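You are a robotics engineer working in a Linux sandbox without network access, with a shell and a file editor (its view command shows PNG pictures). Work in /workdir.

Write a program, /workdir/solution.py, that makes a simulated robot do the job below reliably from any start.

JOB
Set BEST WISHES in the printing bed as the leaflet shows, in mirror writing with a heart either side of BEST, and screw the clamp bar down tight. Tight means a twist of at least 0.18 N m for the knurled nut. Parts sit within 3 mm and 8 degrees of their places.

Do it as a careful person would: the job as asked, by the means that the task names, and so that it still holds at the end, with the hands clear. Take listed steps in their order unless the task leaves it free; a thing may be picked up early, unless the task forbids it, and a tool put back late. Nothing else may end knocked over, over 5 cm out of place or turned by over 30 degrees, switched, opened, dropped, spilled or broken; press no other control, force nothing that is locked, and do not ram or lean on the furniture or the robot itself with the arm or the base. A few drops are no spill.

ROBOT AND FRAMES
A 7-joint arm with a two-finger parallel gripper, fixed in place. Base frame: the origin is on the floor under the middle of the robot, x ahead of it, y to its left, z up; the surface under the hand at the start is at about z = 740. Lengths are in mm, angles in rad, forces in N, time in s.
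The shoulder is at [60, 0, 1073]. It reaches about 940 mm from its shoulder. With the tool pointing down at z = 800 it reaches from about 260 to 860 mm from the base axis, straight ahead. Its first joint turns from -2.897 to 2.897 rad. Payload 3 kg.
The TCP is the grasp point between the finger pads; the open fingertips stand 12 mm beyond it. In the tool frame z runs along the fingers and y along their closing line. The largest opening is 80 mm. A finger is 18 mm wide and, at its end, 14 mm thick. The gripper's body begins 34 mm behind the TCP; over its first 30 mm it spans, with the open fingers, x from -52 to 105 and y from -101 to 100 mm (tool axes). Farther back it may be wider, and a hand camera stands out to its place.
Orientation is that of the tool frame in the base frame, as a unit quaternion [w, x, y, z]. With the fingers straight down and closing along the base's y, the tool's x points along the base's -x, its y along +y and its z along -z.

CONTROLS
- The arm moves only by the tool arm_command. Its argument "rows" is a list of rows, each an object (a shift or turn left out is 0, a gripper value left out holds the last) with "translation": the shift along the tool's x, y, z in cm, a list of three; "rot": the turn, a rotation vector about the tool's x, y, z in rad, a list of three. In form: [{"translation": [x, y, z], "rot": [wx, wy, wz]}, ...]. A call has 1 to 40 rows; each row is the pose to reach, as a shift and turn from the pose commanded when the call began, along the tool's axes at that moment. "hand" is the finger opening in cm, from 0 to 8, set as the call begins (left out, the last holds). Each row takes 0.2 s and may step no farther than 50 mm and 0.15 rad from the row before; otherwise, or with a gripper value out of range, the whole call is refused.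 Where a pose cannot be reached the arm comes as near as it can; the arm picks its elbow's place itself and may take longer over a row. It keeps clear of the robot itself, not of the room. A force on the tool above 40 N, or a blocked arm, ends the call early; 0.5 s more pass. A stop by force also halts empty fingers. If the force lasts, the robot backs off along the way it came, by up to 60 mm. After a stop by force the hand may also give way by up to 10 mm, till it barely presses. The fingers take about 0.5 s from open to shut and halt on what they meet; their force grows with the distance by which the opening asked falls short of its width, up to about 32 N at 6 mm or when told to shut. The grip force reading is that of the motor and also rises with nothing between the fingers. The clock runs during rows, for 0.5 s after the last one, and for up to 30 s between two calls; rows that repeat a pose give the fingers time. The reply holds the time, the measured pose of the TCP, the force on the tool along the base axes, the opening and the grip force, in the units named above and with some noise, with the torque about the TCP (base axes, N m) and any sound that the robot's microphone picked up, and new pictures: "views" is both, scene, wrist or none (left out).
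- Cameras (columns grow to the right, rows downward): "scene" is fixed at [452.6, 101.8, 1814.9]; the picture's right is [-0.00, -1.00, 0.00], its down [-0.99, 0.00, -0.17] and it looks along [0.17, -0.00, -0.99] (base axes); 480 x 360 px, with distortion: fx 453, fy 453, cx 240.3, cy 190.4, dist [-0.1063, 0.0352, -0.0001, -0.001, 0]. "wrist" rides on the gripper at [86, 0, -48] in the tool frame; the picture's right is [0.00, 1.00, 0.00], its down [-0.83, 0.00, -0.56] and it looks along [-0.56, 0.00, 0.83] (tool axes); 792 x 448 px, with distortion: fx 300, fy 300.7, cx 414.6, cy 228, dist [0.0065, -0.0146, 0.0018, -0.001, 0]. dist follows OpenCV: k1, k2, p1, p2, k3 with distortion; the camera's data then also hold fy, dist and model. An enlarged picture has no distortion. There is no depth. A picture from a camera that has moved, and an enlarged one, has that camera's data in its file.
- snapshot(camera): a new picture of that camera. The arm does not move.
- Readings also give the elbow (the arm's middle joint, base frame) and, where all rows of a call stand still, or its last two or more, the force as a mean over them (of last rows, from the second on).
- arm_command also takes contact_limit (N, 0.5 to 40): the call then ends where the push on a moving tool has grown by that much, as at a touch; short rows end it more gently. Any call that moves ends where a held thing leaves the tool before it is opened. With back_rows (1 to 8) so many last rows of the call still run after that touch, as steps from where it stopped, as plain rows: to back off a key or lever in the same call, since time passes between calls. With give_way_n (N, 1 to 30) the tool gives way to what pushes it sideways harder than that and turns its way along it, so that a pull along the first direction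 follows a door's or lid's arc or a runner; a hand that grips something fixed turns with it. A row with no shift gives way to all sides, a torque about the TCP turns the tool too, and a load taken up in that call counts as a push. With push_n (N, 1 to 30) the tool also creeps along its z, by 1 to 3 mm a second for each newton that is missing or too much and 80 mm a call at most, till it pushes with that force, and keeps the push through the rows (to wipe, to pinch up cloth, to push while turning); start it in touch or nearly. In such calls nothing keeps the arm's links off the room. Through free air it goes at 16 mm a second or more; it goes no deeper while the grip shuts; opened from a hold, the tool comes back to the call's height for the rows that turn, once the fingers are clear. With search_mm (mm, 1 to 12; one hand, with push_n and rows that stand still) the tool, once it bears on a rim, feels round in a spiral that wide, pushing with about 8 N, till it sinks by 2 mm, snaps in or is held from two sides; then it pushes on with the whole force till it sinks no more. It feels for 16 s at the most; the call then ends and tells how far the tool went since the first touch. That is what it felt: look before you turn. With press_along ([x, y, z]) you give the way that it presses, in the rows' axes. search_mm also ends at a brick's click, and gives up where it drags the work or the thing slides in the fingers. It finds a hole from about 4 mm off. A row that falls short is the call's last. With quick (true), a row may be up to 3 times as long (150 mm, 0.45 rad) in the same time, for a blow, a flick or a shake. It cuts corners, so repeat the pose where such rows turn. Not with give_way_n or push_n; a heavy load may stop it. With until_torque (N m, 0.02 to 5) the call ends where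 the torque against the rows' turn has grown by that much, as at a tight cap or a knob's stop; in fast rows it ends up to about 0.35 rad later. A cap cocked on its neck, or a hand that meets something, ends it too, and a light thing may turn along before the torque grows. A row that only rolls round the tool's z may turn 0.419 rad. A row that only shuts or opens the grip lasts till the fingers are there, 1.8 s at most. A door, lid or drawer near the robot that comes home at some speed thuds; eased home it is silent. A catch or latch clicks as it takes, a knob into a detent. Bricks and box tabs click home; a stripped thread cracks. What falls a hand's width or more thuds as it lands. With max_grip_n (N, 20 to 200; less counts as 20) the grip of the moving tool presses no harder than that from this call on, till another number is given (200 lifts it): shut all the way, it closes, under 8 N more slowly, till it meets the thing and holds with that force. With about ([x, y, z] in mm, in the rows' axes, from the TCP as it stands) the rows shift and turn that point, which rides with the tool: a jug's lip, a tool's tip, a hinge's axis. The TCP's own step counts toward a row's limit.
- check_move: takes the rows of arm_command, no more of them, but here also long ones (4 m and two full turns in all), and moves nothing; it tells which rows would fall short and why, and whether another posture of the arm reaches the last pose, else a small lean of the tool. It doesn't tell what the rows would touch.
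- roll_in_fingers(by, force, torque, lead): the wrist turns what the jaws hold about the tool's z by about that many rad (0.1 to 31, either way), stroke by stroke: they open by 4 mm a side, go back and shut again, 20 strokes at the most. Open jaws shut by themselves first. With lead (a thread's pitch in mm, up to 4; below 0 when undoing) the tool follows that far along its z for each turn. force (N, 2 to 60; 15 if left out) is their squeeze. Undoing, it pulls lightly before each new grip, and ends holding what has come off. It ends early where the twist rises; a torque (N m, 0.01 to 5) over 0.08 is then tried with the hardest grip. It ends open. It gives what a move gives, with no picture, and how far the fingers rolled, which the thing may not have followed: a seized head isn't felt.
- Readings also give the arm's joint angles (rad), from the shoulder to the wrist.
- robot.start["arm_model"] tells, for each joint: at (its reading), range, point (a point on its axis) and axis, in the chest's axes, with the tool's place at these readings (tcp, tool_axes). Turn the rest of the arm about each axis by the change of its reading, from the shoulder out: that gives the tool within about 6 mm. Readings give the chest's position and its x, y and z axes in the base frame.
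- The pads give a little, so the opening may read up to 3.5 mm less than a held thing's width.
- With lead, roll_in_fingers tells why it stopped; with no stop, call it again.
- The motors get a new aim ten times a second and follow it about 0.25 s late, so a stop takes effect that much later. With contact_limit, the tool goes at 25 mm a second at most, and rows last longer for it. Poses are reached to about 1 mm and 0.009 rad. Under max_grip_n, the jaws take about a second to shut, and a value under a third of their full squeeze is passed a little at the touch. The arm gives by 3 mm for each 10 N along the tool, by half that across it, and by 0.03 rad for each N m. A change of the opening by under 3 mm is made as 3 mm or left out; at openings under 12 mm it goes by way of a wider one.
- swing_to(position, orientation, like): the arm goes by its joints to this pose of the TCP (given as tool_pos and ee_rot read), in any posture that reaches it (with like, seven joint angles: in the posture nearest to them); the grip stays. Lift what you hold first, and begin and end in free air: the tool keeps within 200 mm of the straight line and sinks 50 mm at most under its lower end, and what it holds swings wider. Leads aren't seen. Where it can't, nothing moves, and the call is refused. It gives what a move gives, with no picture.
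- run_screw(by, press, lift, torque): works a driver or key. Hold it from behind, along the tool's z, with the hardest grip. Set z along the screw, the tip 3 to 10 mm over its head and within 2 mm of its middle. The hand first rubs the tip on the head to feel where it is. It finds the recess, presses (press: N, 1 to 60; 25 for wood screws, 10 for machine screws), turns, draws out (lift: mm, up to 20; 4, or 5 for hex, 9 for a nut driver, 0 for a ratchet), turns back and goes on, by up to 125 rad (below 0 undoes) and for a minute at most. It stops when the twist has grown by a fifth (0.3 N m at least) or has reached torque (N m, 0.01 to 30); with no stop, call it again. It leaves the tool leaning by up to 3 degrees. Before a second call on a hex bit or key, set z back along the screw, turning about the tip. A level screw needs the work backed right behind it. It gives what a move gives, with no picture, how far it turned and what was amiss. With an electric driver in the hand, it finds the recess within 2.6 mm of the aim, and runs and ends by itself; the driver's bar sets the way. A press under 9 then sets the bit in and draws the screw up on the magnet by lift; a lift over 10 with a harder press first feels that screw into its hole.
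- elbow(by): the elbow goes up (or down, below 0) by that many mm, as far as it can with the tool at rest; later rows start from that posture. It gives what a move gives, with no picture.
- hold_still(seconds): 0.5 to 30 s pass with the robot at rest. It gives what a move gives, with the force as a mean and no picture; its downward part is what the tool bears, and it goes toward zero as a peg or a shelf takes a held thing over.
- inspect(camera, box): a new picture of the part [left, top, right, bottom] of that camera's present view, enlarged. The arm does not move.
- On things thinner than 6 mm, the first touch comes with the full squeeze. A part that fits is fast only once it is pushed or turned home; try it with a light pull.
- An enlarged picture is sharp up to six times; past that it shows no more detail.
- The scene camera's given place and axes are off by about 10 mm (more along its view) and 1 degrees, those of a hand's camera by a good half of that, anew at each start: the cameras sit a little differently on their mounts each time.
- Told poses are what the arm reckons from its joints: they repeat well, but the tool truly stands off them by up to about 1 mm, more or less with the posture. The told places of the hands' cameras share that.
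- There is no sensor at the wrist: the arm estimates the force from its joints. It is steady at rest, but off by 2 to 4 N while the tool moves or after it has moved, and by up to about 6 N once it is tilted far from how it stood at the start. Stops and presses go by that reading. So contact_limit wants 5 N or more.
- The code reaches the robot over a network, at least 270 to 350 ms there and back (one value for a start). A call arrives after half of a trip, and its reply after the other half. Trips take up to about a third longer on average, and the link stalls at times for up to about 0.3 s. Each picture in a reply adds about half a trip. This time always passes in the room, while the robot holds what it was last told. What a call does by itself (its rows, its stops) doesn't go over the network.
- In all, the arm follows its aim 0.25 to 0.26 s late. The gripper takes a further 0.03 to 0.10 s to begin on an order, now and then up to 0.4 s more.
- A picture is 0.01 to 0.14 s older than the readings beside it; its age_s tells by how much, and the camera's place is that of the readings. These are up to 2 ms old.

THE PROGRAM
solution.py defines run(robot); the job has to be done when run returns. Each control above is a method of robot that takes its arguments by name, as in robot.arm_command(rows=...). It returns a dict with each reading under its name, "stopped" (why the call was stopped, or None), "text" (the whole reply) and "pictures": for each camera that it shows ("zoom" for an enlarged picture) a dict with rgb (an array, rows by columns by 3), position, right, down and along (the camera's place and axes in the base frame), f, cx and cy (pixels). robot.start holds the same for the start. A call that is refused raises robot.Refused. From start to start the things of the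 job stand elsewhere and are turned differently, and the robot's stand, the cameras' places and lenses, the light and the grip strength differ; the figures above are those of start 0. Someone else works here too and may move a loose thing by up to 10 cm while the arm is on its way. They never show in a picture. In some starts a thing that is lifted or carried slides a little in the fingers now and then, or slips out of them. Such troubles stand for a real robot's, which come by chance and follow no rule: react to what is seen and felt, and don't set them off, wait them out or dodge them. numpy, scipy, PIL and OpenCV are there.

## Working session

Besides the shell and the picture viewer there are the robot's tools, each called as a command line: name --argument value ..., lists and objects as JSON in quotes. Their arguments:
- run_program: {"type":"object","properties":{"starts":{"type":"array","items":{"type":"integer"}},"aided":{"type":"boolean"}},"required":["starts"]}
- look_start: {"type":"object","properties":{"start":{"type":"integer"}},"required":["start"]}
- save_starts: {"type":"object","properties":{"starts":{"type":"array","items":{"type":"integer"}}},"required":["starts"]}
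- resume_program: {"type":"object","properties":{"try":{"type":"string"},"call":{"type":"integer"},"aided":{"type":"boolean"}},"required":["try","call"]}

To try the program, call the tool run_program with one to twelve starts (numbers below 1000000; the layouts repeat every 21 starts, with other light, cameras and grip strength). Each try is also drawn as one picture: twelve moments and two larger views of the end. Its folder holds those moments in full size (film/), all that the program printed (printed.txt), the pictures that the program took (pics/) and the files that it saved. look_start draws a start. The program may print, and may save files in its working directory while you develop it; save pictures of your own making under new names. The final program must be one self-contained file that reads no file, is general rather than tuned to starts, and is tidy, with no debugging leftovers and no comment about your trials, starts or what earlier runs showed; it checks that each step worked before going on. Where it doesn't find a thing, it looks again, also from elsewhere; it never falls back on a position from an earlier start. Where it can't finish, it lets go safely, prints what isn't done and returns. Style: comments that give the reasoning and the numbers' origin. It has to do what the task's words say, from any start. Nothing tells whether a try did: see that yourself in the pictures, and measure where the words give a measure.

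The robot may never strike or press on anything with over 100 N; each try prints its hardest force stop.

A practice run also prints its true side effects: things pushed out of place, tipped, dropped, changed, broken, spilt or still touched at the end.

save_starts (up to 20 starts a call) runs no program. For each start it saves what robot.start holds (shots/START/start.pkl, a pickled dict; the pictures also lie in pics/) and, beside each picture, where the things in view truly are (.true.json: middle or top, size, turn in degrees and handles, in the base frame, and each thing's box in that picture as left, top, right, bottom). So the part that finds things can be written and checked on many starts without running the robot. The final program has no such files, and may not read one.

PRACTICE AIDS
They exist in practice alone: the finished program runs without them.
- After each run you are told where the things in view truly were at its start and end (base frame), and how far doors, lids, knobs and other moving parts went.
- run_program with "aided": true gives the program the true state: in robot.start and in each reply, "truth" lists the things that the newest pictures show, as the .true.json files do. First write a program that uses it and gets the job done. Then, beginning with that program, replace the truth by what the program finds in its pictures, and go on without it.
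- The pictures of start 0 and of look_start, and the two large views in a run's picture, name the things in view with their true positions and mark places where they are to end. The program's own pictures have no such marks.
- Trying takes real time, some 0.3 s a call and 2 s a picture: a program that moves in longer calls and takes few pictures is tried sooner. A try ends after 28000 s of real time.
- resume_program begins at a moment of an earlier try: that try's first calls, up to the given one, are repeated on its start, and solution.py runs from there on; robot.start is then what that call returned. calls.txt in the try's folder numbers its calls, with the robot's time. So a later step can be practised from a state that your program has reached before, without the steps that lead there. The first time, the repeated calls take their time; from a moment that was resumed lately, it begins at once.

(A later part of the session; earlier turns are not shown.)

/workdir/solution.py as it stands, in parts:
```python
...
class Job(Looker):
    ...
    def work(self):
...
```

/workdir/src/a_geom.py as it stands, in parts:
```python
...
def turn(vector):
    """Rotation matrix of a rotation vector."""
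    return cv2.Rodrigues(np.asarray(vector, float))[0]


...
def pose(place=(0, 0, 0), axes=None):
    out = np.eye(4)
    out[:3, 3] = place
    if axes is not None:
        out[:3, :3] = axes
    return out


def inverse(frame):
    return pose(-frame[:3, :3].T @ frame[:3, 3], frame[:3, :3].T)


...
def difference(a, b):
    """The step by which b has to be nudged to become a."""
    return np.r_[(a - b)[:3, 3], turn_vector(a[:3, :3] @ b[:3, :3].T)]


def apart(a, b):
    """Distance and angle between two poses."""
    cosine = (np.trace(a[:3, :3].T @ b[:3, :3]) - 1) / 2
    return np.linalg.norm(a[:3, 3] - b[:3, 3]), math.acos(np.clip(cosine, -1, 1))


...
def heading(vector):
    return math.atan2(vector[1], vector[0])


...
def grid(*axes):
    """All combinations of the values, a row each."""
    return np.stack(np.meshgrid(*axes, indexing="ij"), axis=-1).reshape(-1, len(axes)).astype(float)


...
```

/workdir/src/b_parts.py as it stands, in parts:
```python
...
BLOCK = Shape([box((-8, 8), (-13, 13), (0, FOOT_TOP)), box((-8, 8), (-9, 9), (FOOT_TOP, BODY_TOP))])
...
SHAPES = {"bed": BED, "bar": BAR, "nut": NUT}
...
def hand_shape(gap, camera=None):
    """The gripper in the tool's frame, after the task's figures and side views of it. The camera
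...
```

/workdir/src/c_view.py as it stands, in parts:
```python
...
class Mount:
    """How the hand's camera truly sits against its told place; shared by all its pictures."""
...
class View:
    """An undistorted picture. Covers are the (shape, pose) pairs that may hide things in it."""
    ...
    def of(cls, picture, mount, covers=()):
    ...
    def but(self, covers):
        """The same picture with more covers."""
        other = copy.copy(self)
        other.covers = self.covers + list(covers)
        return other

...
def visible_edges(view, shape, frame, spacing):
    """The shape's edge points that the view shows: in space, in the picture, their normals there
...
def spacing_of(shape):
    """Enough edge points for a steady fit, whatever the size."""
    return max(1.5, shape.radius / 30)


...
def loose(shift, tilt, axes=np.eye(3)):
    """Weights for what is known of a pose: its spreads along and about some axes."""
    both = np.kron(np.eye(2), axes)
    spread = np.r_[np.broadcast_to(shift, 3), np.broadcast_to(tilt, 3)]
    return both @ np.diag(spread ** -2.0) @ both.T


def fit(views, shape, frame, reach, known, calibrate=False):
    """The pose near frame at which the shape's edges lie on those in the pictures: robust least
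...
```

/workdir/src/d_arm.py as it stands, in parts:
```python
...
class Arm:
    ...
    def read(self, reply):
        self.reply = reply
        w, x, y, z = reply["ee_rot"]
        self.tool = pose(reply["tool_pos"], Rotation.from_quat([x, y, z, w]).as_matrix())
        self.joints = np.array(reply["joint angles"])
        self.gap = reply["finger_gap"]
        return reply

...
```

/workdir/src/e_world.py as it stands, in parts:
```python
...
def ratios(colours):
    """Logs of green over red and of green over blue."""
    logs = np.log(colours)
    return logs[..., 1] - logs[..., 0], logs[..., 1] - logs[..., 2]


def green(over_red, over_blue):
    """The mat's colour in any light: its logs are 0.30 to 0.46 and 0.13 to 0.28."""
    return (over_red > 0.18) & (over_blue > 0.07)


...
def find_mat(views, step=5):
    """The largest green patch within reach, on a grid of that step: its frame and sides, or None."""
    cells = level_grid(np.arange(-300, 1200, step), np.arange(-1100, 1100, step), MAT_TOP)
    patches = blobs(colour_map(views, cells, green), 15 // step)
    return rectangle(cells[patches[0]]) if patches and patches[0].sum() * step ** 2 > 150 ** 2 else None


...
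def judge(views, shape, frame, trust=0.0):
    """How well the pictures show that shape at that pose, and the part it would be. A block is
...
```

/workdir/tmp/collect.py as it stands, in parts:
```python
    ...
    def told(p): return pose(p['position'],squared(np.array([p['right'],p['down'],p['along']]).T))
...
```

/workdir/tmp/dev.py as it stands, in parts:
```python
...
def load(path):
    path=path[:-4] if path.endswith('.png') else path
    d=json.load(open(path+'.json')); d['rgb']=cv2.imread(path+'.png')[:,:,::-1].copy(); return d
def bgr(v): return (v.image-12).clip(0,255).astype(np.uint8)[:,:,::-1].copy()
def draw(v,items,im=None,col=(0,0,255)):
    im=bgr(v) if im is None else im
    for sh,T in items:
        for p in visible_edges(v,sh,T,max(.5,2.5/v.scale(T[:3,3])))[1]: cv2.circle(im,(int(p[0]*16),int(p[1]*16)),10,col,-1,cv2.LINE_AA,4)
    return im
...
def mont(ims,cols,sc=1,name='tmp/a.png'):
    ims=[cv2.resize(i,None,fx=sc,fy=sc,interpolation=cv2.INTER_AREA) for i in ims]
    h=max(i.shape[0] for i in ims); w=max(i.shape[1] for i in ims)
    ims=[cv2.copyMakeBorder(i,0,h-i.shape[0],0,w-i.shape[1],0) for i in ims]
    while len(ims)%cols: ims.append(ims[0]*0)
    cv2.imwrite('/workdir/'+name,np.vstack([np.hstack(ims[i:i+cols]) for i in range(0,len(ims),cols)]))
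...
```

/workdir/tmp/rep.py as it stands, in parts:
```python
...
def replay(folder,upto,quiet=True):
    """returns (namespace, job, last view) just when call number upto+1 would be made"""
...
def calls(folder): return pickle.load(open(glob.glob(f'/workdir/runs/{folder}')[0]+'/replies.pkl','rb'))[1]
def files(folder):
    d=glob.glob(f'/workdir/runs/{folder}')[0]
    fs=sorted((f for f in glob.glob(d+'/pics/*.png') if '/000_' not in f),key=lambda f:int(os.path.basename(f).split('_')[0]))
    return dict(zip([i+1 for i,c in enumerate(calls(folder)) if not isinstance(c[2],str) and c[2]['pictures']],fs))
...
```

```bash
cd /workdir && cat src/c_view.py
```

```text
# ---------------------------------------------------------------------------
# Pictures, and fitting shapes to the edges in them.
# ---------------------------------------------------------------------------

FAINT = 0.08    # a relative step of brightness that is as likely grain as an edge


class Mount:
    """How the hand's camera truly sits against its told place; shared by all its pictures."""

    def __init__(self):
        self.shift = np.eye(4)


class View:
    """An undistorted picture. Covers are the (shape, pose) pairs that may hide things in it."""

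    def __init__(self, image, told, f, centre, mount, covers=()):
        self.image, self.told, self.f, self.centre = image, told, f, np.asarray(centre, float)
        self.mount, self.covers = mount, list(covers)
        self.heeded = np.ones(image.shape[:2], np.float32)      # 0 where edges are accounted for
        self.blurred = functools.cache(
            lambda level: cv2.GaussianBlur(image, (0, 0), 0.7 * 2 ** level))

    @classmethod
    def of(cls, picture, mount, covers=()):
        rgb, f, centre = picture["rgb"], picture["f"], (picture["cx"], picture["cy"])
        if "dist" in picture:
            lens = np.array([[f, 0, centre[0]], [0, picture["fy"], centre[1]], [0, 0, 1]])
            plain = lens.copy()
            plain[1, 1] = f
            rgb = cv2.undistort(rgb, lens, np.array(picture["dist"]), None, plain)
        axes = squared(np.array([picture["right"], picture["down"], picture["along"]]).T)
        image = rgb.astype(np.float32) + 12     # contrasts are ratios; this tames grain in the dark
        return cls(image, pose(picture["position"], axes), f, centre, mount, covers)

    @property
    def camera(self):
        return self.told @ self.mount.shift

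    @property
    def eye(self):
        return self.camera[:3, 3]

    def project(self, points):
        seen = carry(inverse(self.camera), points)
        return seen[..., :2] / np.maximum(seen[..., 2:], 1e-3) * self.f + self.centre

    def scale(self, point):
        """Pixels for each mm at that point."""
        return self.f / max((point - self.eye) @ self.camera[:3, 2], 1.0)

    def on_level(self, pixels, height):
        """Where the pixels' rays meet a height."""
        flat = (np.asarray(pixels, float) - self.centre) / self.f
        rays = np.concatenate([flat, np.ones_like(flat[..., :1])], axis=-1) @ self.camera[:3, :3].T
        return self.eye + rays * (height - self.eye[2]) / np.minimum(rays[..., 2:], -1e-3)

    def pick(self, pixels, blur=1.0):
        """Colours at a two-way array of pixels, smoothed over about blur pixels."""
        pixels = pixels.astype(np.float32)
        image = self.blurred(max(0, round(math.log2(max(blur, 1)))))
        return cv2.remap(image, pixels[..., 0], pixels[..., 1], cv2.INTER_LINEAR,
                         borderMode=cv2.BORDER_REPLICATE)

    def shows(self, points, border=3):
        """Which points are in the picture and behind none of the covers."""
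        pixels, eye = self.project(points), self.eye
        size = np.array(self.image.shape[1::-1])
        shown = ((pixels > border) & (pixels < size - 1 - border)).all(axis=1)
        rays = unit(points - eye)
        for shape, frame in self.covers:
            middle = carry(frame, shape.middle) - eye
            near = shown & (middle @ middle - (rays @ middle) ** 2 < shape.radius ** 2)
            if near.any():
                back = inverse(frame)
                shown[near] = shape.cast(carry(back, eye), carry(back, points[near]))[0] > 0.995
        return shown

    def slopes(self):
        """Relative steps of each colour over two pixels, to the right and downward."""
        return [cv2.Sobel(np.log(self.image), -1, dx, 1 - dx, scale=0.25) * self.heeded[..., None]
                for dx in (1, 0)]

    def rays(self):
        """For each pixel, the point on its ray that lies 100 mm ahead."""
        pixels = np.indices(self.image.shape[:2])[::-1].transpose(1, 2, 0)
        flat = (pixels - self.centre) / self.f
        return carry(self.camera, 100 * np.dstack([flat, np.ones(flat.shape[:2])]))

    def but(self, covers):
        """The same picture with more covers."""
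        other = copy.copy(self)
        other.covers = self.covers + list(covers)
        return other

    def aimed(self, point, radius, step, along=None):
        """The picture as a camera at the same place would take it that looks along a direction
        (at the point, if none is given) and shows so much around the point, step mm a pixel."""
        along = unit(point - self.eye) if along is None else along
        right = unit(np.cross(self.camera[:3, 1], along))
        camera = pose(self.eye, np.c_[right, np.cross(along, right), along])
        seen, half = carry(inverse(camera), point), math.ceil(radius / step)
        image = np.zeros((2 * half + 1, 2 * half + 1, 3), np.float32)
        other = View(image, camera, seen[2] / step, half - seen[:2] / step, Mount(), self.covers)
        pixels = self.project(other.rays()).astype(np.float32)
        image[:] = self.pick(pixels, 0.7 * step * self.scale(point))
        other.heeded = cv2.remap(self.heeded, pixels[..., 0], pixels[..., 1], cv2.INTER_NEAREST)
        return other


def visible_edges(view, shape, frame, spacing):
    """The shape's edge points that the view shows: in space, in the picture, their normals there
    and the step of shade along these."""
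    points, along, step = shape.outline(carry(inverse(frame), view.eye), spacing)
    points, along = carry(frame, points), along @ frame[:3, :3].T
    keep = view.shows(points)
    points, pixels = points[keep], view.project(points[keep])
    tangents = unit(view.project(points + 0.1 * along[keep]) - pixels)
    return points, pixels, tangents[:, ::-1] * (1, -1), step[keep]


def find_edges(view, pixels, normals, steps, reach):
    """For each point: how far along its normal the picture's edge lies (within reach pixels), and
    how clear it is, from 0 to 1. Edges that run another way or step the wrong way don't count."""
    pace = max(1.0, reach / 5)
    count = math.ceil(reach / pace) + 2
    offsets = np.arange(-count, count + 1) * pace
    line = pixels[:, None] + offsets[:, None] * normals[:, None]
    aside = pace * (normals[:, ::-1] * (1, -1))[:, None]
    before, middle, after = (view.pick(line + k * aside, pace) for k in (-1, 0, 1))
    profile = (before + middle + after) / 3
    across, along = profile[:, 2:] - profile[:, :-2], (after - before)[:, 1:-1]
    strength = np.linalg.norm(across, axis=2)
    strength[across.sum(axis=2) * steps[:, None] < 0] = 0
    left, centre, right = strength[:, :-2], strength[:, 1:-1], strength[:, 2:]
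    across, along = (np.linalg.norm(slope / profile[:, 1:-1], axis=2) for slope in (across, along))
    clear = np.maximum(across - 1.5 * along, 0)[:, 1:-1]
    clear = (centre > left) * (centre >= right) * clear / (clear + FAINT)
    offsets = offsets[2:-2] + pace * (left - right) / np.minimum(2 * (left + right) - 4 * centre, -1e-6)
    best = (clear * np.exp(-0.5 * (offsets / (reach + 0.5)).clip(-3, 3) ** 2)).argmax(axis=1)
    rows = np.arange(len(pixels))
    return offsets[rows, best].clip(-2 * reach, 2 * reach), clear[rows, best]


def spacing_of(shape):
    """Enough edge points for a steady fit, whatever the size."""
    return max(1.5, shape.radius / 30)


def support(views, shape, frame):
    """How well the pictures bear out the shape's edges at that pose, from 0 to 1."""
    total, count = 0.0, 0
    for view in views:
        points, pixels, normals, steps = visible_edges(view, shape, frame, spacing_of(shape))
        if len(points):
            slack = max(1.0, 0.5 * view.scale(points.mean(axis=0)))
            offsets, clear = find_edges(view, pixels, normals, steps, 1.5 * slack)
            total += np.sum(clear * np.exp(-0.5 * (offsets / slack) ** 2))
            count += len(points)
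    return total / max(count, 30)


def loose(shift, tilt, axes=np.eye(3)):
    """Weights for what is known of a pose: its spreads along and about some axes."""
    both = np.kron(np.eye(2), axes)
    spread = np.r_[np.broadcast_to(shift, 3), np.broadcast_to(tilt, 3)]
    return both @ np.diag(spread ** -2.0) @ both.T


def fit(views, shape, frame, reach, known, calibrate=False):
    """The pose near frame at which the shape's edges lie on those in the pictures: robust least
    squares, looking reach mm far at first and half as far each time. With calibrate, the camera's
    mount is fitted along with it."""
    first, mount = frame, views[0].mount
    # The task gives the mount as off by some 6 mm and 0.6 degrees; without calibrate it is fixed.
    weights = np.zeros((12, 12))
    weights[:6, :6], weights[6:, 6:] = known, loose(8, 0.015) * (1 if calibrate else 1e12)
    was = np.eye(4) if calibrate else mount.shift
    reaches = [reach / 1.6 ** k for k in range(12) if reach / 1.6 ** k > 0.7]
    for reach in reaches + [0.7, 0.6]:
        rates, misses, clears, slacks = [], [], [], []
        for view in views:
            points, pixels, normals, steps = visible_edges(view, shape, frame, spacing_of(shape))
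            if len(points) < 8:
                continue
            camera, scale = view.camera, view.scale(points.mean(axis=0))
            offsets, clear = find_edges(view, pixels, normals, steps, max(reach * scale, 1.5))
            seen = carry(inverse(camera), points)
            side = np.c_[normals, -np.sum(normals * (pixels - view.centre), axis=1) / view.f]
            way = side @ camera[:3, :3].T
            rates.append(np.c_[way, np.cross(points - frame[:3, 3], way), -side, -np.cross(seen, side)])
            misses.append(offsets * seen[:, 2] / view.f)
            # Neighbouring points err alike: a picture counts as 20 points good to 0.2 mm.
            clears.append(clear * 20 / 0.2 ** 2 / max(len(points), 20))
            slacks.append(np.full(len(points), max(reach / 2.5, 0.5 / scale)))
        if not rates:
            break
        rates, misses, clears, slacks = map(np.concatenate, (rates, misses, clears, slacks))
        gone = np.r_[difference(frame, first), difference(mount.shift, was)]
        step, slack = np.zeros(12), 4.0
        for _ in range(6):
            trust = clears / (1 + ((misses - rates @ step) / (slack * slacks)) ** 2) / max(reach, 1) ** 2
            step = np.linalg.solve(rates.T * trust @ rates + weights,
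                                   rates.T * trust @ misses - weights @ gone)
            slack = max(slack / 2, 1)
        frame = nudged(frame, step[:6])
        if calibrate:
            mount.shift = mount.shift @ nudged(np.eye(4), step[6:])
    return frame


def edge_layers(view):
    """How clear a thin edge is at each pixel, for twelve directions of its normal."""
    right, down = view.slopes()
    angles = np.arange(12) * math.pi / 12
    across = np.array([np.linalg.norm(math.cos(a) * right + math.sin(a) * down, axis=2) for a in angles])
    layers = []
    for angle, step, along in zip(angles, across, np.roll(across, 6, axis=0)):
        # A soft shadow is as steep two pixels aside; a true edge isn't.
        way = round(2 * math.sin(angle)), round(2 * math.cos(angle))
        aside = np.minimum(np.roll(step, way, (0, 1)), np.roll(step, (-way[0], -way[1]), (0, 1)))
        clear = np.maximum(step - 2.5 * along - aside, 0)
        layers.append(clear / (clear + FAINT))
    return layers


def search(view, shape, frames, reach, step, along=None):
    """Tries each pose at all shifts of up to reach mm, in steps of about step mm, across the line
    of sight (or across the direction along). Gives (score, shifted pose) for each, best first."""
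    middle = np.mean([carry(frame, shape.middle) for frame in frames], axis=0)
    pool = 3 if step * view.scale(middle) > 4 else 1
    small = view.aimed(middle, 1.5 * shape.radius + reach + 3 * step, step / pool, along)
    half, square, layers = math.ceil(reach / step), np.ones((3, 3)), []
    for layer in edge_layers(small):
        exact = cv2.dilate(layer, np.ones((pool, pool)))[::pool, ::pool]
        near = cv2.dilate(exact, square)
        layers.append(np.pad(0.35 * exact + 0.45 * near + 0.2 * cv2.dilate(near, square), half + 1))
    windows = np.lib.stride_tricks.sliding_window_view(np.array(layers), (2 * half + 1,) * 2, axis=(1, 2))
    found = []
    for frame in frames:
        _, pixels, normals, _ = visible_edges(small, shape, frame, 2 * spacing_of(shape))
        layer = np.round(np.arctan2(normals[:, 1], normals[:, 0]) * 12 / math.pi).astype(int) % 12
        column, row = np.round(pixels / pool).astype(int).T + 1
        # The 40 keeps poses that show few edges from winning by luck.
        scores = windows[layer, row, column].sum(axis=0) / (len(pixels) + 40)
        shift = (np.array(np.unravel_index(scores.argmax(), scores.shape))[::-1] - half) * step
        found.append((scores.max(), shifted(frame, small.camera[:3, :2] @ shift)))
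    return sorted(found, key=lambda entry: -entry[0])


@functools.cache
def glyph_sheets():
    """The glyphs as bitmaps 24 mm wide with 0.1 mm to a pixel."""
    sheets = np.zeros((len(GLYPHS), 241, 241), np.uint8)
    for sheet, text in zip(sheets, GLYPHS.values()):
        rings = [np.array([pair.split(",") for pair in ring.split()], np.int32) + 120
                 for ring in text.split("/")]
        cv2.fillPoly(sheet, rings, 1)
    return sheets.astype(np.float32)


def glyph_ink(right, up):
    """Ink at these places (a row each, mm from the middle) for each glyph (a column each)."""
    column, row = (np.clip(np.round(10 * mm + 120), 0, 240).astype(int) for mm in (right, up))
    return glyph_sheets()[np.arange(len(GLYPHS)), row, column]


def misprint(views, frame):
    """How badly the ink that shows on a block at that pose agrees with each glyph (mean square;
    a row each, the second column for the block turned round), and the mm² of its top and of its
    printed sides that this rests on."""
    errors, whole, areas = np.zeros((len(GLYPHS), 2)), 0.0, np.zeros(2)
    for view in views:
        middle = carry(frame, (0, 0, 21))
        step = max(0.3, 0.7 / view.scale(middle))
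        small = view.aimed(middle, 18, step)
        size, back = small.image.shape[0], inverse(frame)
        eye, targets = carry(back, small.eye), carry(back, small.rays().reshape(-1, 3))
        hits = eye + np.minimum(BLOCK.cast(eye, targets)[0], 1e3)[:, None] * (targets - eye)
        x, y, z = hits.T
        shown = view.shows(carry(frame, hits))
        wall = shown & (z > FOOT_TOP + 1.5) & (z < BODY_TOP - 1)
        top = shown & (abs(z - BODY_TOP) < 0.01) & (abs(x) < 7.3) & (abs(y) < 8.3)
        side = wall & (abs(abs(y) - 9) < 0.01) & (abs(x) < 7.2)
        flank = wall & (abs(abs(x) - 8) < 0.01) & (abs(y) < 8.2)
        green, seen, mask = small.image[..., 1].ravel(), np.zeros(size * size), np.zeros(size * size)
        for face in (top, side, flank):
            if face.sum() * step ** 2 > 25:
                # Ink has about 0.3 of the bare wood's brightness, the shade beside it over 0.8.
                seen[face] = np.clip((0.85 - green[face] / np.percentile(green[face], 92)) / 0.5, 0, 1)
                mask[face] = step ** 2
        drawn = np.zeros((size * size, len(GLYPHS), 2), np.float32)
        for height in np.linspace(BODY_TOP, GLYPH_TOP, 4) if eye[2] > GLYPH_TOP else ():
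            raised = eye + (targets - eye) * (height - eye[2]) / np.minimum(targets - eye, -1e-6)[:, 2:]
            drawn = np.maximum(drawn, np.dstack([glyph_ink(-way * raised[:, :1], way * raised[:, 1:2])
                                                 for way in (1, -1)]))
        printed = glyph_ink((-np.sign(y) * x)[side, None] / PRINT_WIDE,
                            (z[side, None] - PRINT_MIDDLE) / PRINT_HIGH)
        drawn[side, 1:] = printed[:, 1:, None]      # the hearts have no print
        rows, columns = np.nonzero(mask.reshape(size, size)[2:-2, 2:-2])
        seen = seen.reshape(size, size)[rows + 2, columns + 2, None]
        slack, squares = range(-2, 3) if step < 0.4 else range(-1, 2), []
        for blur in (1.0, 2.0):     # the cameras differ in sharpness
            soft = cv2.GaussianBlur(drawn.reshape(size, size, -1), (0, 0), blur)
            squares += [np.sum((soft[rows + 2 + down, columns + 2 + right] - seen) ** 2, axis=0)
                        for down in slack for right in slack]
        errors += np.min(squares, axis=0).reshape(-1, 2)
        whole += len(rows)
        areas = np.maximum(areas, [mask[top].sum(), mask[side].sum()])
    return errors / max(whole, 1), areas


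def spots(view, height):
    """Places at that height where sharp edges run in all directions within a block's size.
    Blocks give 0.25 and more, the mat's grid under 0.09."""
    scale = view.scale(view.on_level(np.array(view.image.shape[1::-1]) / 2, height))
    right, down = (cv2.GaussianBlur(slope, (0, 0), 0.7) for slope in view.slopes())
    size = np.sum(right ** 2 + down ** 2, axis=2)
    weight = size / (size ** 2 + 0.2 ** 4)
    xx, xy, yy = (cv2.GaussianBlur(np.sum(a * b, axis=2) * weight, (0, 0), 8 * scale)
                  for a, b in ((right, right), (right, down), (down, down)))
    busy = ((xx + yy) / 2 - np.hypot((xx - yy) / 2, xy)) * scale
    peak = busy == cv2.dilate(busy, np.ones((int(24 * scale) | 1,) * 2))
    rows, columns = np.nonzero(peak & (busy > 0.11))
    order = np.argsort(-busy[rows, columns])
    return view.on_level(np.c_[columns, rows][order], height)


def spill(views, place):
    """A function that tells what share of the edges near the place lie outside a part's outline."""
    smalls = [view.aimed(place, 32, 0.8) for view in views]
    sizes = [np.sum(np.square(small.slopes()), axis=(0, 3)) for small in smalls]
    edges = [size ** 2 / (size ** 2 + 0.25 ** 4) for size in sizes]

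    def share(part):
        outside = 0.0
        for small, edge in zip(smalls, edges):
            inside = np.zeros(edge.shape, np.uint8)
            cv2.fillConvexPoly(inside, cv2.convexHull(small.project(part.corners).astype(np.int32)), 1)
            outside += edge[cv2.dilate(inside, np.ones((7, 7))) == 0].sum()
        return outside / (sum(edge.sum() for edge in edges) + 1)

    return share
```

View /workdir/tmp/a.png

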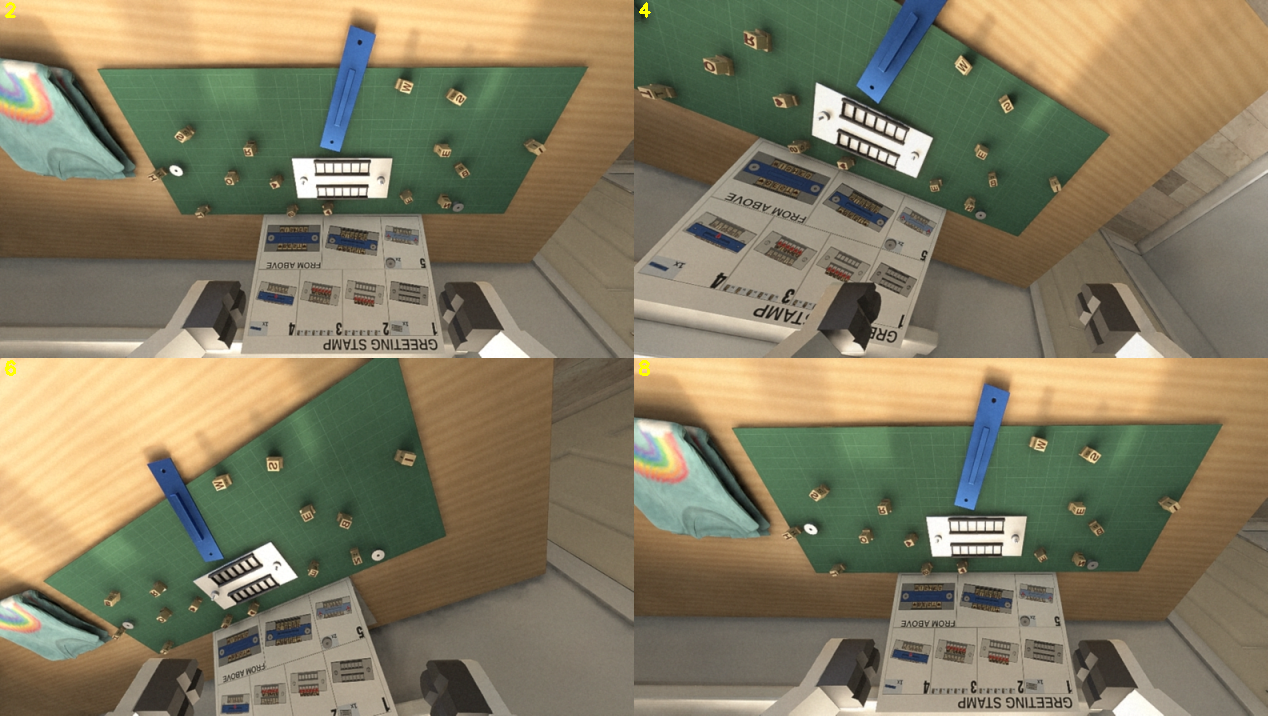

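```bash
cd /workdir/tmp && python - <<'E'
import sys; sys.path.insert(0,'.')
from rep import *
ns,job=replay('026_start9',2); globals().update(ns)
print(job.world.mat)
F=files('026_start9'); C=calls('026_start9')
vs=[]
for n in (2,4,6):
    p=dict(C[n-1][2]['pictures']['zoom']); p['rgb']=cv2.imread(F[n])[:,:,::-1].copy()
    v=View.of(p,job.mount); vs.append(v)
    r=find_mat(vs); print(r and (r[0][:3,3],np.degrees(heading(r[0][:3,1])),r[1]))
    im=v.image; o=ratios(v.blurred(0))
    if n==2:
        cv2.imwrite('b.png',np.vstack([p['rgb'][:,:,::-1],np.dstack([green(*o).astype(np.uint8)*255]*3)]))
        print([ (np.round(o[0][r,c],2),np.round(o[1][r,c],2)) for r,c in ((250,300),(260,500),(280,400),(400,400),(330,400))])
E
```

```text
[[ -0.    1.    0.  647.5]
 [ -1.   -0.    0.  410. ]
 [  0.    0.    1.  748. ]
 [  0.    0.    0.    1. ]]
(array([647.5, 410. , 748. ]), np.float64(-1.0525063947802313e-14), [460.0, 345.0])
[(np.float32(0.28), np.float32(0.27)), (np.float32(0.3), np.float32(0.29)), (np.float32(-0.04), np.float32(0.09)), (np.float32(-0.06), np.float32(0.11)), (np.float32(-0.06), np.float32(0.12))]
(array([647.5, 402.5, 748. ]), np.float64(-1.0525063947802313e-14), [475.0, 345.0])
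(array([646.8, 397.5, 748. ]), np.float64(0.8951737284660202), [480.33203125, 347.7701110839844])
```

```bash
cd /workdir/tmp && python rep.py 026_start13 2 0.8 282 288 289 294 330 336 && python - <<'E'
import sys; sys.path.insert(0,'.')
from rep import *
C=calls('026_start13')
for i in range(281,294):
    n,kw,r=C[i]
    print(i+1,n,{k:v for k,v in kw.items() if k!='rows'},len(kw.get('rows',[])),r.get('tool_pos'),r.get('finger_gap'),r.get('force'),(r['stopped'] or '')[:60])
E
```

```text
282 inspect {'camera': 'wrist', 'box': [230, 110, 636, 340]} 0 None None None 
283 arm_command {} 1 [446.3, -76.5, 799.4] 27.7 [-1.0, 0.2, -2.0] 
284 arm_command {'contact_limit': 7} 5 [446.8, -76.1, 761.7] 27.7 [-0.8, 0.1, -2.2] 
285 arm_command {'hand': 0.0} 1 [446.8, -76.2, 761.9] 17.2 [-0.7, 0.1, -2.0] 
286 arm_command {} 6 [446.7, -76.3, 803.7] 17.2 [-0.6, -0.3, -0.9] 
287 arm_command {} 23 [525.6, -174.4, 819.7] 17.2 [1.6, 3.3, -0.7] 
288 inspect {'camera': 'wrist', 'box': [251, 256, 589, 448]} 0 None None None 
289 inspect {'camera': 'wrist', 'box': [218, 213, 633, 448]} 0 None None None 
290 arm_command {'contact_limit': 7} 9 [525.4, -174.0, 781.3] 17.2 [-0.3, 2.4, -1.9] 
291 arm_command {'hand': 3.7} 1 [525.4, -174.0, 781.4] 37.0 [-0.2, 2.3, -1.8] 
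292 arm_command {} 4 [524.8, -173.9, 823.4] 37.0 [-1.5, 2.6, -2.1] 
293 arm_command {'hand': 2.7} 12 [515.9, -168.7, 818.3] 27.1 [0.0, 1.5, -1.5] 
294 inspect {'camera': 'wrist', 'box': [178, 118, 630, 374]} 0 None None None 
```

View /workdir/tmp/a.png

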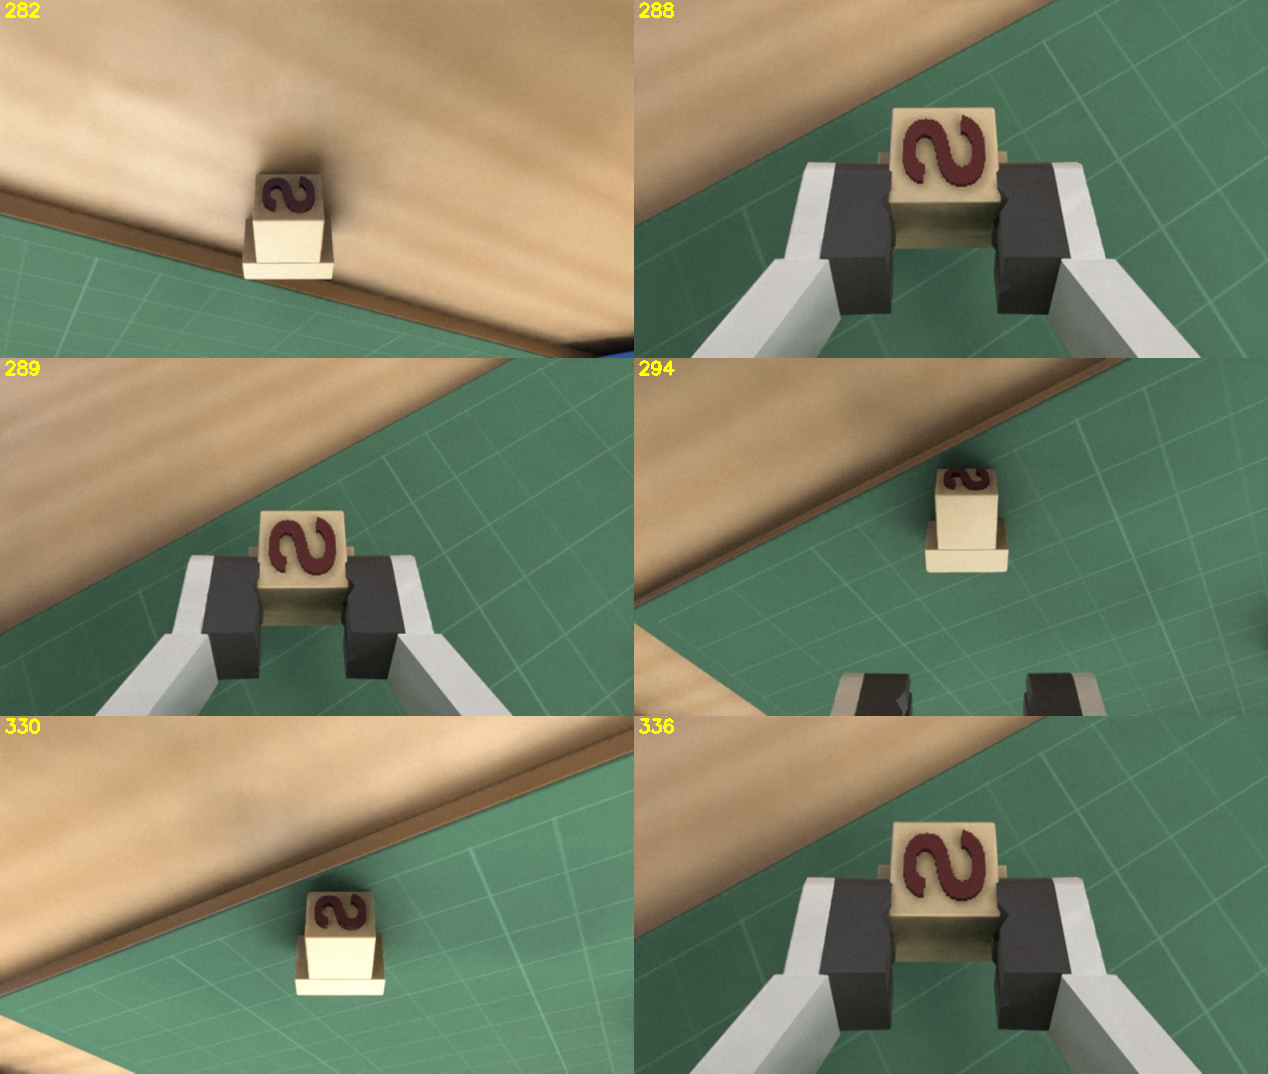

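```bash
cd /workdir/tmp && cat dev.py | head -60; cat > v13.py <<'E'
import sys; sys.path.insert(0,'.')
from rep import *
import pickle
ns,job=replay('026_start13',287); globals().update(ns)
F=files('026_start13'); C=calls('026_start13')
p=dict(C[287][2]['pictures']['zoom']); p['rgb']=cv2.imread(F[288])[:,:,::-1].copy()
view=View.of(p,job.mount); tool=view.told@inverse(job.told)
pickle.dump(dict(p=p,shift=job.mount.shift,tool=tool,hold=job.grip.hold,gap=job.arm.gap,told=job.told),open('v13.pkl','wb'))
E
time python v13.py
```

```text
import json,pickle,glob,time,sys,os
for _f in sorted(glob.glob('/workdir/src/*.py')): exec(compile(open(_f).read(),_f,'exec'))
np.set_printoptions(precision=2,suppress=True,linewidth=160)
def load(path):
    path=path[:-4] if path.endswith('.png') else path
    d=json.load(open(path+'.json')); d['rgb']=cv2.imread(path+'.png')[:,:,::-1].copy(); return d
def bgr(v): return (v.image-12).clip(0,255).astype(np.uint8)[:,:,::-1].copy()
def draw(v,items,im=None,col=(0,0,255)):
    im=bgr(v) if im is None else im
    for sh,T in items:
        for p in visible_edges(v,sh,T,max(.5,2.5/v.scale(T[:3,3])))[1]: cv2.circle(im,(int(p[0]*16),int(p[1]*16)),10,col,-1,cv2.LINE_AA,4)
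    return im
def label(im,t,p=(4,16),col=(0,255,255)):
    cv2.putText(im,t,(int(p[0]),int(p[1])),0,.5,(0,0,0),3); cv2.putText(im,t,(int(p[0]),int(p[1])),0,.5,col,1); return im
def mont(ims,cols,sc=1,name='tmp/a.png'):
    ims=[cv2.resize(i,None,fx=sc,fy=sc,interpolation=cv2.INTER_AREA) for i in ims]
    h=max(i.shape[0] for i in ims); w=max(i.shape[1] for i in ims)
    ims=[cv2.copyMakeBorder(i,0,h-i.shape[0],0,w-i.shape[1],0) for i in ims]
    while len(ims)%cols: ims.append(ims[0]*0)
    cv2.imwrite('/workdir/'+name,np.vstack([np.hstack(ims[i:i+cols]) for i in range(0,len(ims),cols)]))
def truth(n):
    T={}
    for c in('scene','wrist'):
        for t in json.load(open(f'/workdir/shots/{n}/pics/000_{c}.true.json'))['things']: T[(t['name'],tuple(t['centre']))]=t
    return list(T.values())
SETS=[0,3,4,5,7,8,10,12,14,15,16,17,20]
def dataset(n,mount):
    d=f'/workdir/runs/{"011" if n==4 else "012"}_start{n}'
    log=json.load(open(d+'/log.json')); fs=[f for f in sorted(glob.glob(d+'/pics/*.png')) if '/000_' not in f]
    out={}
    for l,f in zip(log['log'],fs): out.setdefault(l['tag'],[]).append(View.of(load(f),mount))
    out['last']=[View.of(load(fs[-1]),mount)]
    out['mat']=upright(log['mat'][0],log['mat'][1]-math.pi/2)
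    return out
def note(*a): print(*a)
Setback: the fingers shut to a gap of 0.0 mm
real	1m20.779s
user	1m24.548s
sys	0m1.740s
```

```bash
cd /workdir/tmp && cat > v13b.py <<'E'
exec(open('dev.py').read())
d=pickle.load(open('v13.pkl','rb')); m=Mount(); m.shift=d['shift']; tool=d['tool']; hold=d['hold']
view=View.of(d['p'],m).but([(hand_shape(d['gap']+2),tool)])
def rated(frame, reach, shift, swing):
    known = loose((shift, 0.3, shift), (0.005, swing, 0.005), tool[:3, :3])
    frame = fit([view], BLOCK, frame, reach, known)
    s,p=judge([view], BLOCK, frame); return s, frame,p.dbg
f0=tool@inverse(hold)
kept=rated(f0,1.5,.5,.02)
al=[rated(tool @ pose((x, 0, z), turn(Y * swing / BLOCK.radius)) @ inverse(hold), 3, 4, 0.15) for x, z, swing in grid((-4, 0, 4), (0, 4, 8), (-10, -5, 0, 5, 10))]
al.sort(key=lambda e:-e[0])
for s,f,g in [kept]+al[:25:2]:
    dd=difference(f,f0); print('%.2f'%s,dd[:3]@tool[:3,:3],'%.1f'%np.degrees(dd[3:]@tool[:3,1]),np.array(g))
mont([draw(view,[(BLOCK,f)],col=(0,255,255)) for f in (f0,kept[1],al[0][1])]+[bgr(view)],2,.85)
E
python v13b.py
```

```text
0.57 [-0.27  0.11 -0.58] 0.4 [  0.65   0.02   0.1    0.01 264.78   0.  ]
0.67 [3.12 0.01 7.58] 16.7 [  0.7    0.01   0.12   0.02 286.2    0.  ]
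0.57 [-0.09  0.11 -0.72] 0.4 [  0.65   0.02   0.1    0.01 264.78   0.  ]
0.57 [-0.24  0.12 -0.65] 0.4 [  0.64   0.02   0.1    0.01 264.69   0.  ]
0.53 [ 1.24  0.05 -5.13] -5.4 [  0.64   0.04   0.11   0.01 255.69   0.  ]
0.53 [ 1.51  0.06 -5.24] -5.3 [  0.64   0.04   0.11   0.01 257.4    0.  ]
0.52 [-0.41  0.03  1.36] 3.5 [  0.58   0.02   0.11   0.02 270.09   0.  ]
0.46 [ 0.41 -0.    2.92] 6.9 [  0.51   0.02   0.11   0.02 275.31   0.  ]
0.39 [-0.73  0.06  7.28] 12.7 [  0.43   0.01   0.11   0.02 285.21   0.  ]
0.30 [ 7.12  0.04 14.24] 32.9 [  0.34   0.01   0.11   0.02 281.25   0.  ]
0.29 [ -5.     0.08 -11.54] -22.0 [  0.44   0.05   0.07   0.   203.67   0.  ]
0.26 [ -6.63   0.09 -12.54] -25.5 [  0.44   0.06   0.08   0.   191.16   0.  ]
-0.16 [-2.95 -0.14 -4.64] -12.5 [  0.54   0.23   0.26   0.02 230.31   0.  ]
-0.18 [-2.93 -0.14 -4.83] -13.1 [  0.54   0.24   0.27   0.02 228.96   0.  ]
```

View /workdir/tmp/a.png

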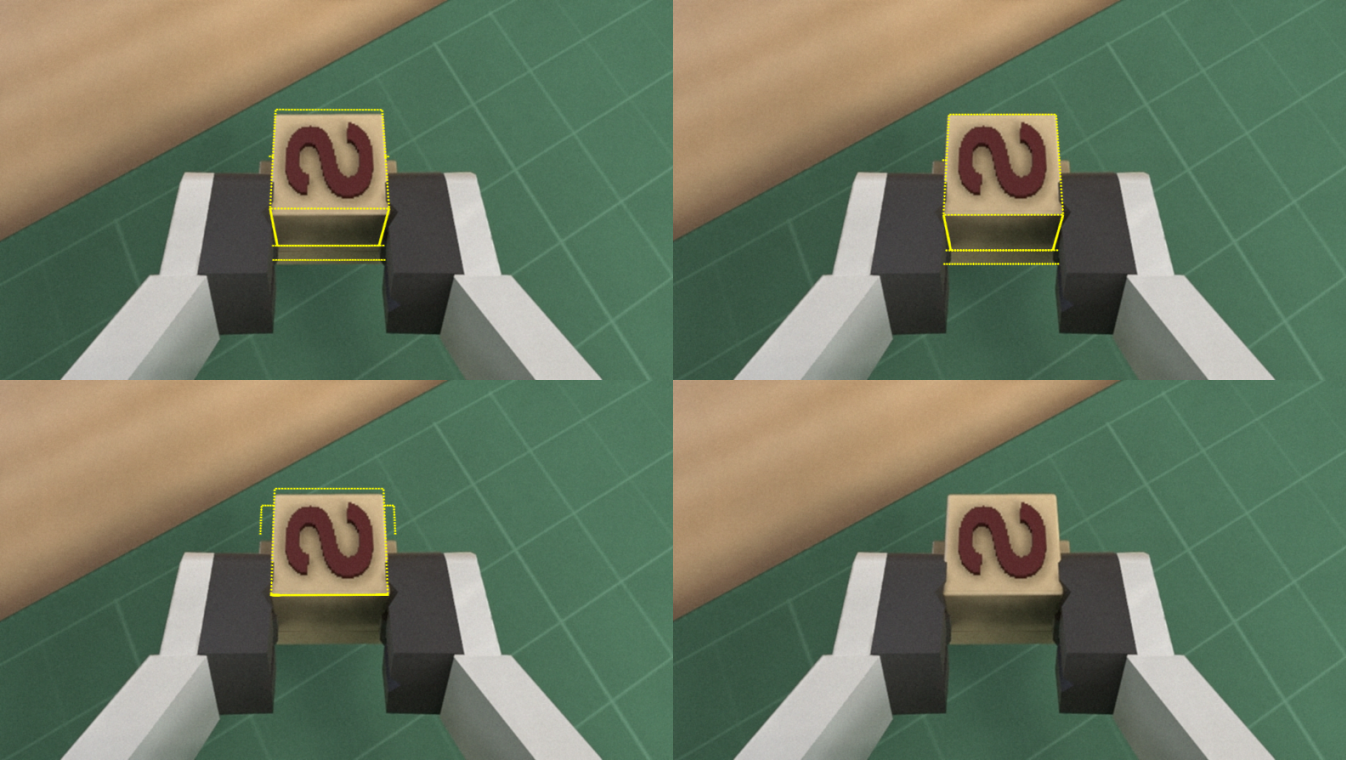

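```bash
cd /workdir/tmp; grep -H SLID ../runs/02[3-6]_*/log.txt | cut -c9-140; cat > loads.py <<'E'
import sys; sys.path.insert(0,'.')
import rep,pickle,glob,os,cv2,numpy as np
def collect(folder):
    d=f'/workdir/runs/{folder}'; start,calls=pickle.load(open(d+'/replies.pkl','rb')); F=rep.files(folder); out=[]
    def fill(r,n):
        r=dict(r); r['pictures']={k:dict(p,rgb=cv2.imread(F[n] if n else f'{d}/pics/000_{k}.png')[:,:,::-1].copy()) for k,p in r['pictures'].items()}
        return r
    class R:
        class Refused(Exception): pass
        n=0
        def __getattr__(s,name):
            def call(**kw):
                if s.n>=len(calls): raise rep.Stop
                nm,k,r=calls[s.n]; s.n+=1
                assert nm==name,(s.n,nm,name)
                if isinstance(r,str): raise s.Refused(r)
                return fill(r,s.n)
            return call
    r=R(); r.start=fill(start,0); ns={}; exec(open(d+'/solution.py').read(),ns); job=ns['Job'](r)
    old=job.study_load
    def hook():
        hold=job.grip.hold; n=r.n+1; ok=old()
        out.append(dict(folder=folder,n=n,file=F[n],p=calls[n-1][2]['pictures']['zoom'],shift=job.mount.shift,tool=job.arm.tool,hold=hold,after=job.grip.hold,gap=job.arm.gap,name=job.load.name)); return ok
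    job.study_load=hook
    try: job.work()
    except (rep.Stop,AssertionError) as e: print('stop',e)
    pickle.dump(out,open(f'loads_{folder}.pkl','wb')); print(folder,len(out))
for f in sys.argv[1:]: collect(f)
E
export OMP_NUM_THREADS=1 OPENBLAS_NUM_THREADS=1
(python loads.py 026_start13 026_start10 025_start5 > l1.txt 2>&1 &  python loads.py 026_start11 026_start12 025_start8 023_start0 > l2.txt 2>&1; wait); tail -n 3 l1.txt l2.txt
```

```text
023_start0/log.txt:   load 0.08 [-0.   0.7 -0.3] 0.2 | 0.68 [ 5.4  0.1 -8.2] -2.0 | 17.4 SLID
024_start4/log.txt:   load -0.20 [-0.2  0.4 -0.1] 0.3 | 0.66 [0.2 0.5 4.5] 0.4 | 17.1 SLID
024_start4/log.txt:   load 0.20 [-0.1  0.1 -0.4] -0.4 | 0.87 [0.7 0.5 3.1] -0.4 | 24.5 SLID
025_start8/log.txt:   load 0.61 [-0.2  0.2 -0.3] -0.1 | 0.70 [ 0.1  0.3 -1. ] 0.3 | 11.7 SLID
026_start12/log.txt:   load 0.16 [0.2 0.6 0. ] 0.1 | 0.72 [0.3 0.6 2.4] -1.2 | 17.3 SLID
026_start13/log.txt:   load 0.57 [-0.3  0.1 -0.6] 0.4 | 0.67 [3.1 0.  7.6] 16.7 | 17.2 SLID
026_start13/log.txt:   load 0.54 [-0.1  0.1 -0.2] 0.5 | 0.68 [3.3 0.1 7.9] 16.6 | 17.2 SLID
026_start13/log.txt:   load 0.59 [-0.4  0.2 -0.5] 0.5 | 0.66 [2.4 0.  7.8] 16.5 | 17.2 SLID
026_start13/log.txt:   load 0.58 [-0.4  0.1 -0.3] 0.6 | 0.71 [0.8 0.1 9. ] 16.5 | 17.2 SLID
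026_start13/log.txt:   load 0.59 [-0.2  0.1 -0.2] 0.5 | 0.68 [2.9 0.  8.1] 16.8 | 17.2 SLID
026_start13/log.txt:   load 0.54 [-0.2  0.1 -0.2] 0.5 | 0.68 [3.1 0.1 7.9] 16.6 | 17.2 SLID
026_start13/log.txt:   load 0.55 [-0.1  0.1 -0.2] 0.5 | 0.68 [3.3 0.  7.8] 16.5 | 17.2 SLID
==> l1.txt <==
026_start10 17
Setback: the bar has left the fingers
025_start5 18

==> l2.txt <==
Setback: the fingers shut to a gap of 0.0 mm
Setback: the bar has left the fingers
023_start0 35
```

```bash
cd /workdir/tmp && cat > loads2.py <<'E'
exec(open('dev.py').read())
rows=[]
for f in sorted(glob.glob('loads_*.pkl')):
  for d in pickle.load(open(f,'rb')):
    m=Mount(); m.shift=d['shift']; tool=d['tool']; hold=d['hold']; shape=SHAPES.get(d['name'],BLOCK)
    view=View.of(dict(d['p'],rgb=cv2.imread(d['file'])[:,:,::-1].copy()),m).but([(hand_shape(d['gap']+2),tool)])
    def rated(frame, reach, shift, swing):
        known = loose((shift, 0.3, shift), (0.005, swing, 0.005), tool[:3, :3])
        frame = fit([view], shape, frame, reach, known)
        return judge([view], shape, frame)[0], frame, len(visible_edges(view,shape,frame,spacing_of(shape))[0])
    f0=tool@inverse(hold); kept=rated(f0,1.5,.5,.02)
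    al=[rated(tool @ pose((x, 0, z), turn(Y * swing / shape.radius)) @ inverse(hold), 3, 4, 0.15) for x, z, swing in grid((-4, 0, 4), (0, 4, 8), (-10, -5, 0, 5, 10))]
    far=[a for a in al if apart(a[1],kept[1])[0]>2 or apart(a[1],kept[1])[1]>0.08]
    a=max(far,key=lambda e:e[0]); b=max(far,key=lambda e:e[0]*min(1,e[2]/kept[2])); bs=b[0]*min(1,b[2]/kept[2])
    rows.append((a[0]-kept[0],d['folder'],d['n'],d['name'],'kept %.2f n%d'%(kept[0],kept[2]),'far %.2f n%d'%(a[0],a[2]),difference(a[1],f0)[:3]@tool[:3,:3],'%.0f'%np.degrees(apart(a[1],f0)[1]),'scaled %.2f'%bs,difference(b[1],f0)[:3]@tool[:3,:3]))
rows.sort(key=lambda r:-r[0]); print(len(rows))
for r in rows[:28]: print('%.2f'%r[0],*r[1:])
E
time python loads2.py
```

```text
142
0.60 023_start0 482 H kept 0.08 n131 far 0.68 n140 [ 5.38  0.06 -8.19] 2 scaled 0.68 [ 5.38  0.06 -8.19]
0.56 026_start12 244 S kept 0.16 n139 far 0.72 n132 [0.27 0.65 2.4 ] 1 scaled 0.70 [0.28 0.65 2.51]
0.14 026_start13 336 S kept 0.54 n111 far 0.68 n121 [3.27 0.06 7.86] 17 scaled 0.68 [3.27 0.06 7.86]
0.14 026_start13 529 S kept 0.54 n111 far 0.68 n119 [3.1  0.05 7.88] 17 scaled 0.68 [3.1  0.05 7.88]
0.13 026_start13 578 S kept 0.55 n111 far 0.68 n119 [3.26 0.05 7.8 ] 16 scaled 0.68 [3.26 0.05 7.8 ]
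0.12 026_start13 433 S kept 0.58 n111 far 0.71 n119 [0.84 0.05 9.  ] 17 scaled 0.71 [0.84 0.05 9.  ]
0.10 026_start13 288 S kept 0.57 n111 far 0.67 n120 [3.12 0.01 7.58] 17 scaled 0.67 [3.12 0.01 7.58]
0.08 026_start13 481 S kept 0.59 n111 far 0.68 n119 [2.86 0.04 8.15] 17 scaled 0.68 [2.86 0.04 8.15]
0.07 026_start13 384 S kept 0.59 n111 far 0.66 n119 [2.44 0.05 7.78] 16 scaled 0.66 [2.44 0.05 7.78]
0.05 026_start10 436 nut kept 0.54 n92 far 0.60 n92 [-1.58 -0.12  2.32] 0 scaled 0.60 [-1.58 -0.12  2.32]
0.05 023_start0 67 B kept 0.64 n140 far 0.69 n140 [-0.64  0.08  2.59] 0 scaled 0.69 [-0.64  0.08  2.59]
0.05 026_start11 349 E kept 0.43 n136 far 0.48 n145 [12.07  0.14 -1.22] 20 scaled 0.48 [12.07  0.14 -1.22]
0.04 025_start5 207 H kept 0.62 n140 far 0.66 n145 [ 1.75  0.15 -0.82] 5 scaled 0.66 [ 1.75  0.15 -0.82]
0.04 026_start13 186 I kept 0.52 n148 far 0.56 n151 [14.76  0.07  0.57] 30 scaled 0.56 [14.76  0.07  0.57]
0.04 025_start5 77 B kept 0.48 n136 far 0.52 n136 [-2.68  0.09  0.39] 4 scaled 0.52 [-2.68  0.09  0.39]
0.02 023_start0 279 I kept 0.47 n46 far 0.49 n117 [ 0.65 -0.02  1.84] 4 scaled 0.49 [ 0.65 -0.02  1.84]
0.02 025_start5 149 heart kept 0.71 n118 far 0.74 n68 [ 5.13  0.09 -1.89] 15 scaled 0.54 [-1.93  0.09 -1.66]
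0.02 023_start0 74 B kept 0.65 n140 far 0.67 n140 [-1.57 -0.    1.67] 0 scaled 0.67 [-1.57 -0.    1.67]
0.02 023_start0 287 I kept 0.54 n45 far 0.56 n45 [-0.44 -0.19 -2.78] 4 scaled 0.56 [-0.44 -0.19 -2.78]
0.01 026_start10 136 heart kept 0.56 n130 far 0.57 n130 [ 1.15 -0.06 -2.09] 3 scaled 0.57 [ 1.15 -0.06 -2.09]
0.01 023_start0 272 I kept 0.46 n46 far 0.47 n45 [-1.4   0.   -1.69] 4 scaled 0.46 [-1.4   0.   -1.69]
0.01 023_start0 265 I kept 0.45 n46 far 0.47 n45 [-1.51 -0.   -1.6 ] 4 scaled 0.46 [-1.51 -0.   -1.6 ]
0.01 026_start12 170 I kept 0.49 n138 far 0.50 n93 [-13.58   0.44  -5.45] 29 scaled 0.37 [ 1.98  0.65 -0.76]
0.00 025_start5 92 E kept 0.54 n136 far 0.55 n136 [-0.52  0.18 -1.64] 7 scaled 0.55 [-0.52  0.18 -1.64]
0.00 023_start0 251 I kept 0.45 n46 far 0.45 n45 [-0.38  0.21 -1.84] 4 scaled 0.44 [-0.38  0.21 -1.84]
0.00 025_start8 260 bar kept 0.61 n138 far 0.61 n118 [ 0.08  0.4  -3.8 ] 2 scaled 0.57 [ 0.11  0.46 -2.58]
0.00 023_start0 258 I kept 0.44 n46 far 0.44 n142 [16.69  0.05  9.47] 33 scaled 0.44 [16.69  0.05  9.47]
-0.01 026_start13 93 E kept 0.66 n138 far 0.66 n138 [ 1.87 -0.02 -1.05] 4 scaled 0.66 [ 1.87 -0.02 -1.05]
real	5m1.722s
user	4m45.659s
sys	0m0.461s
```

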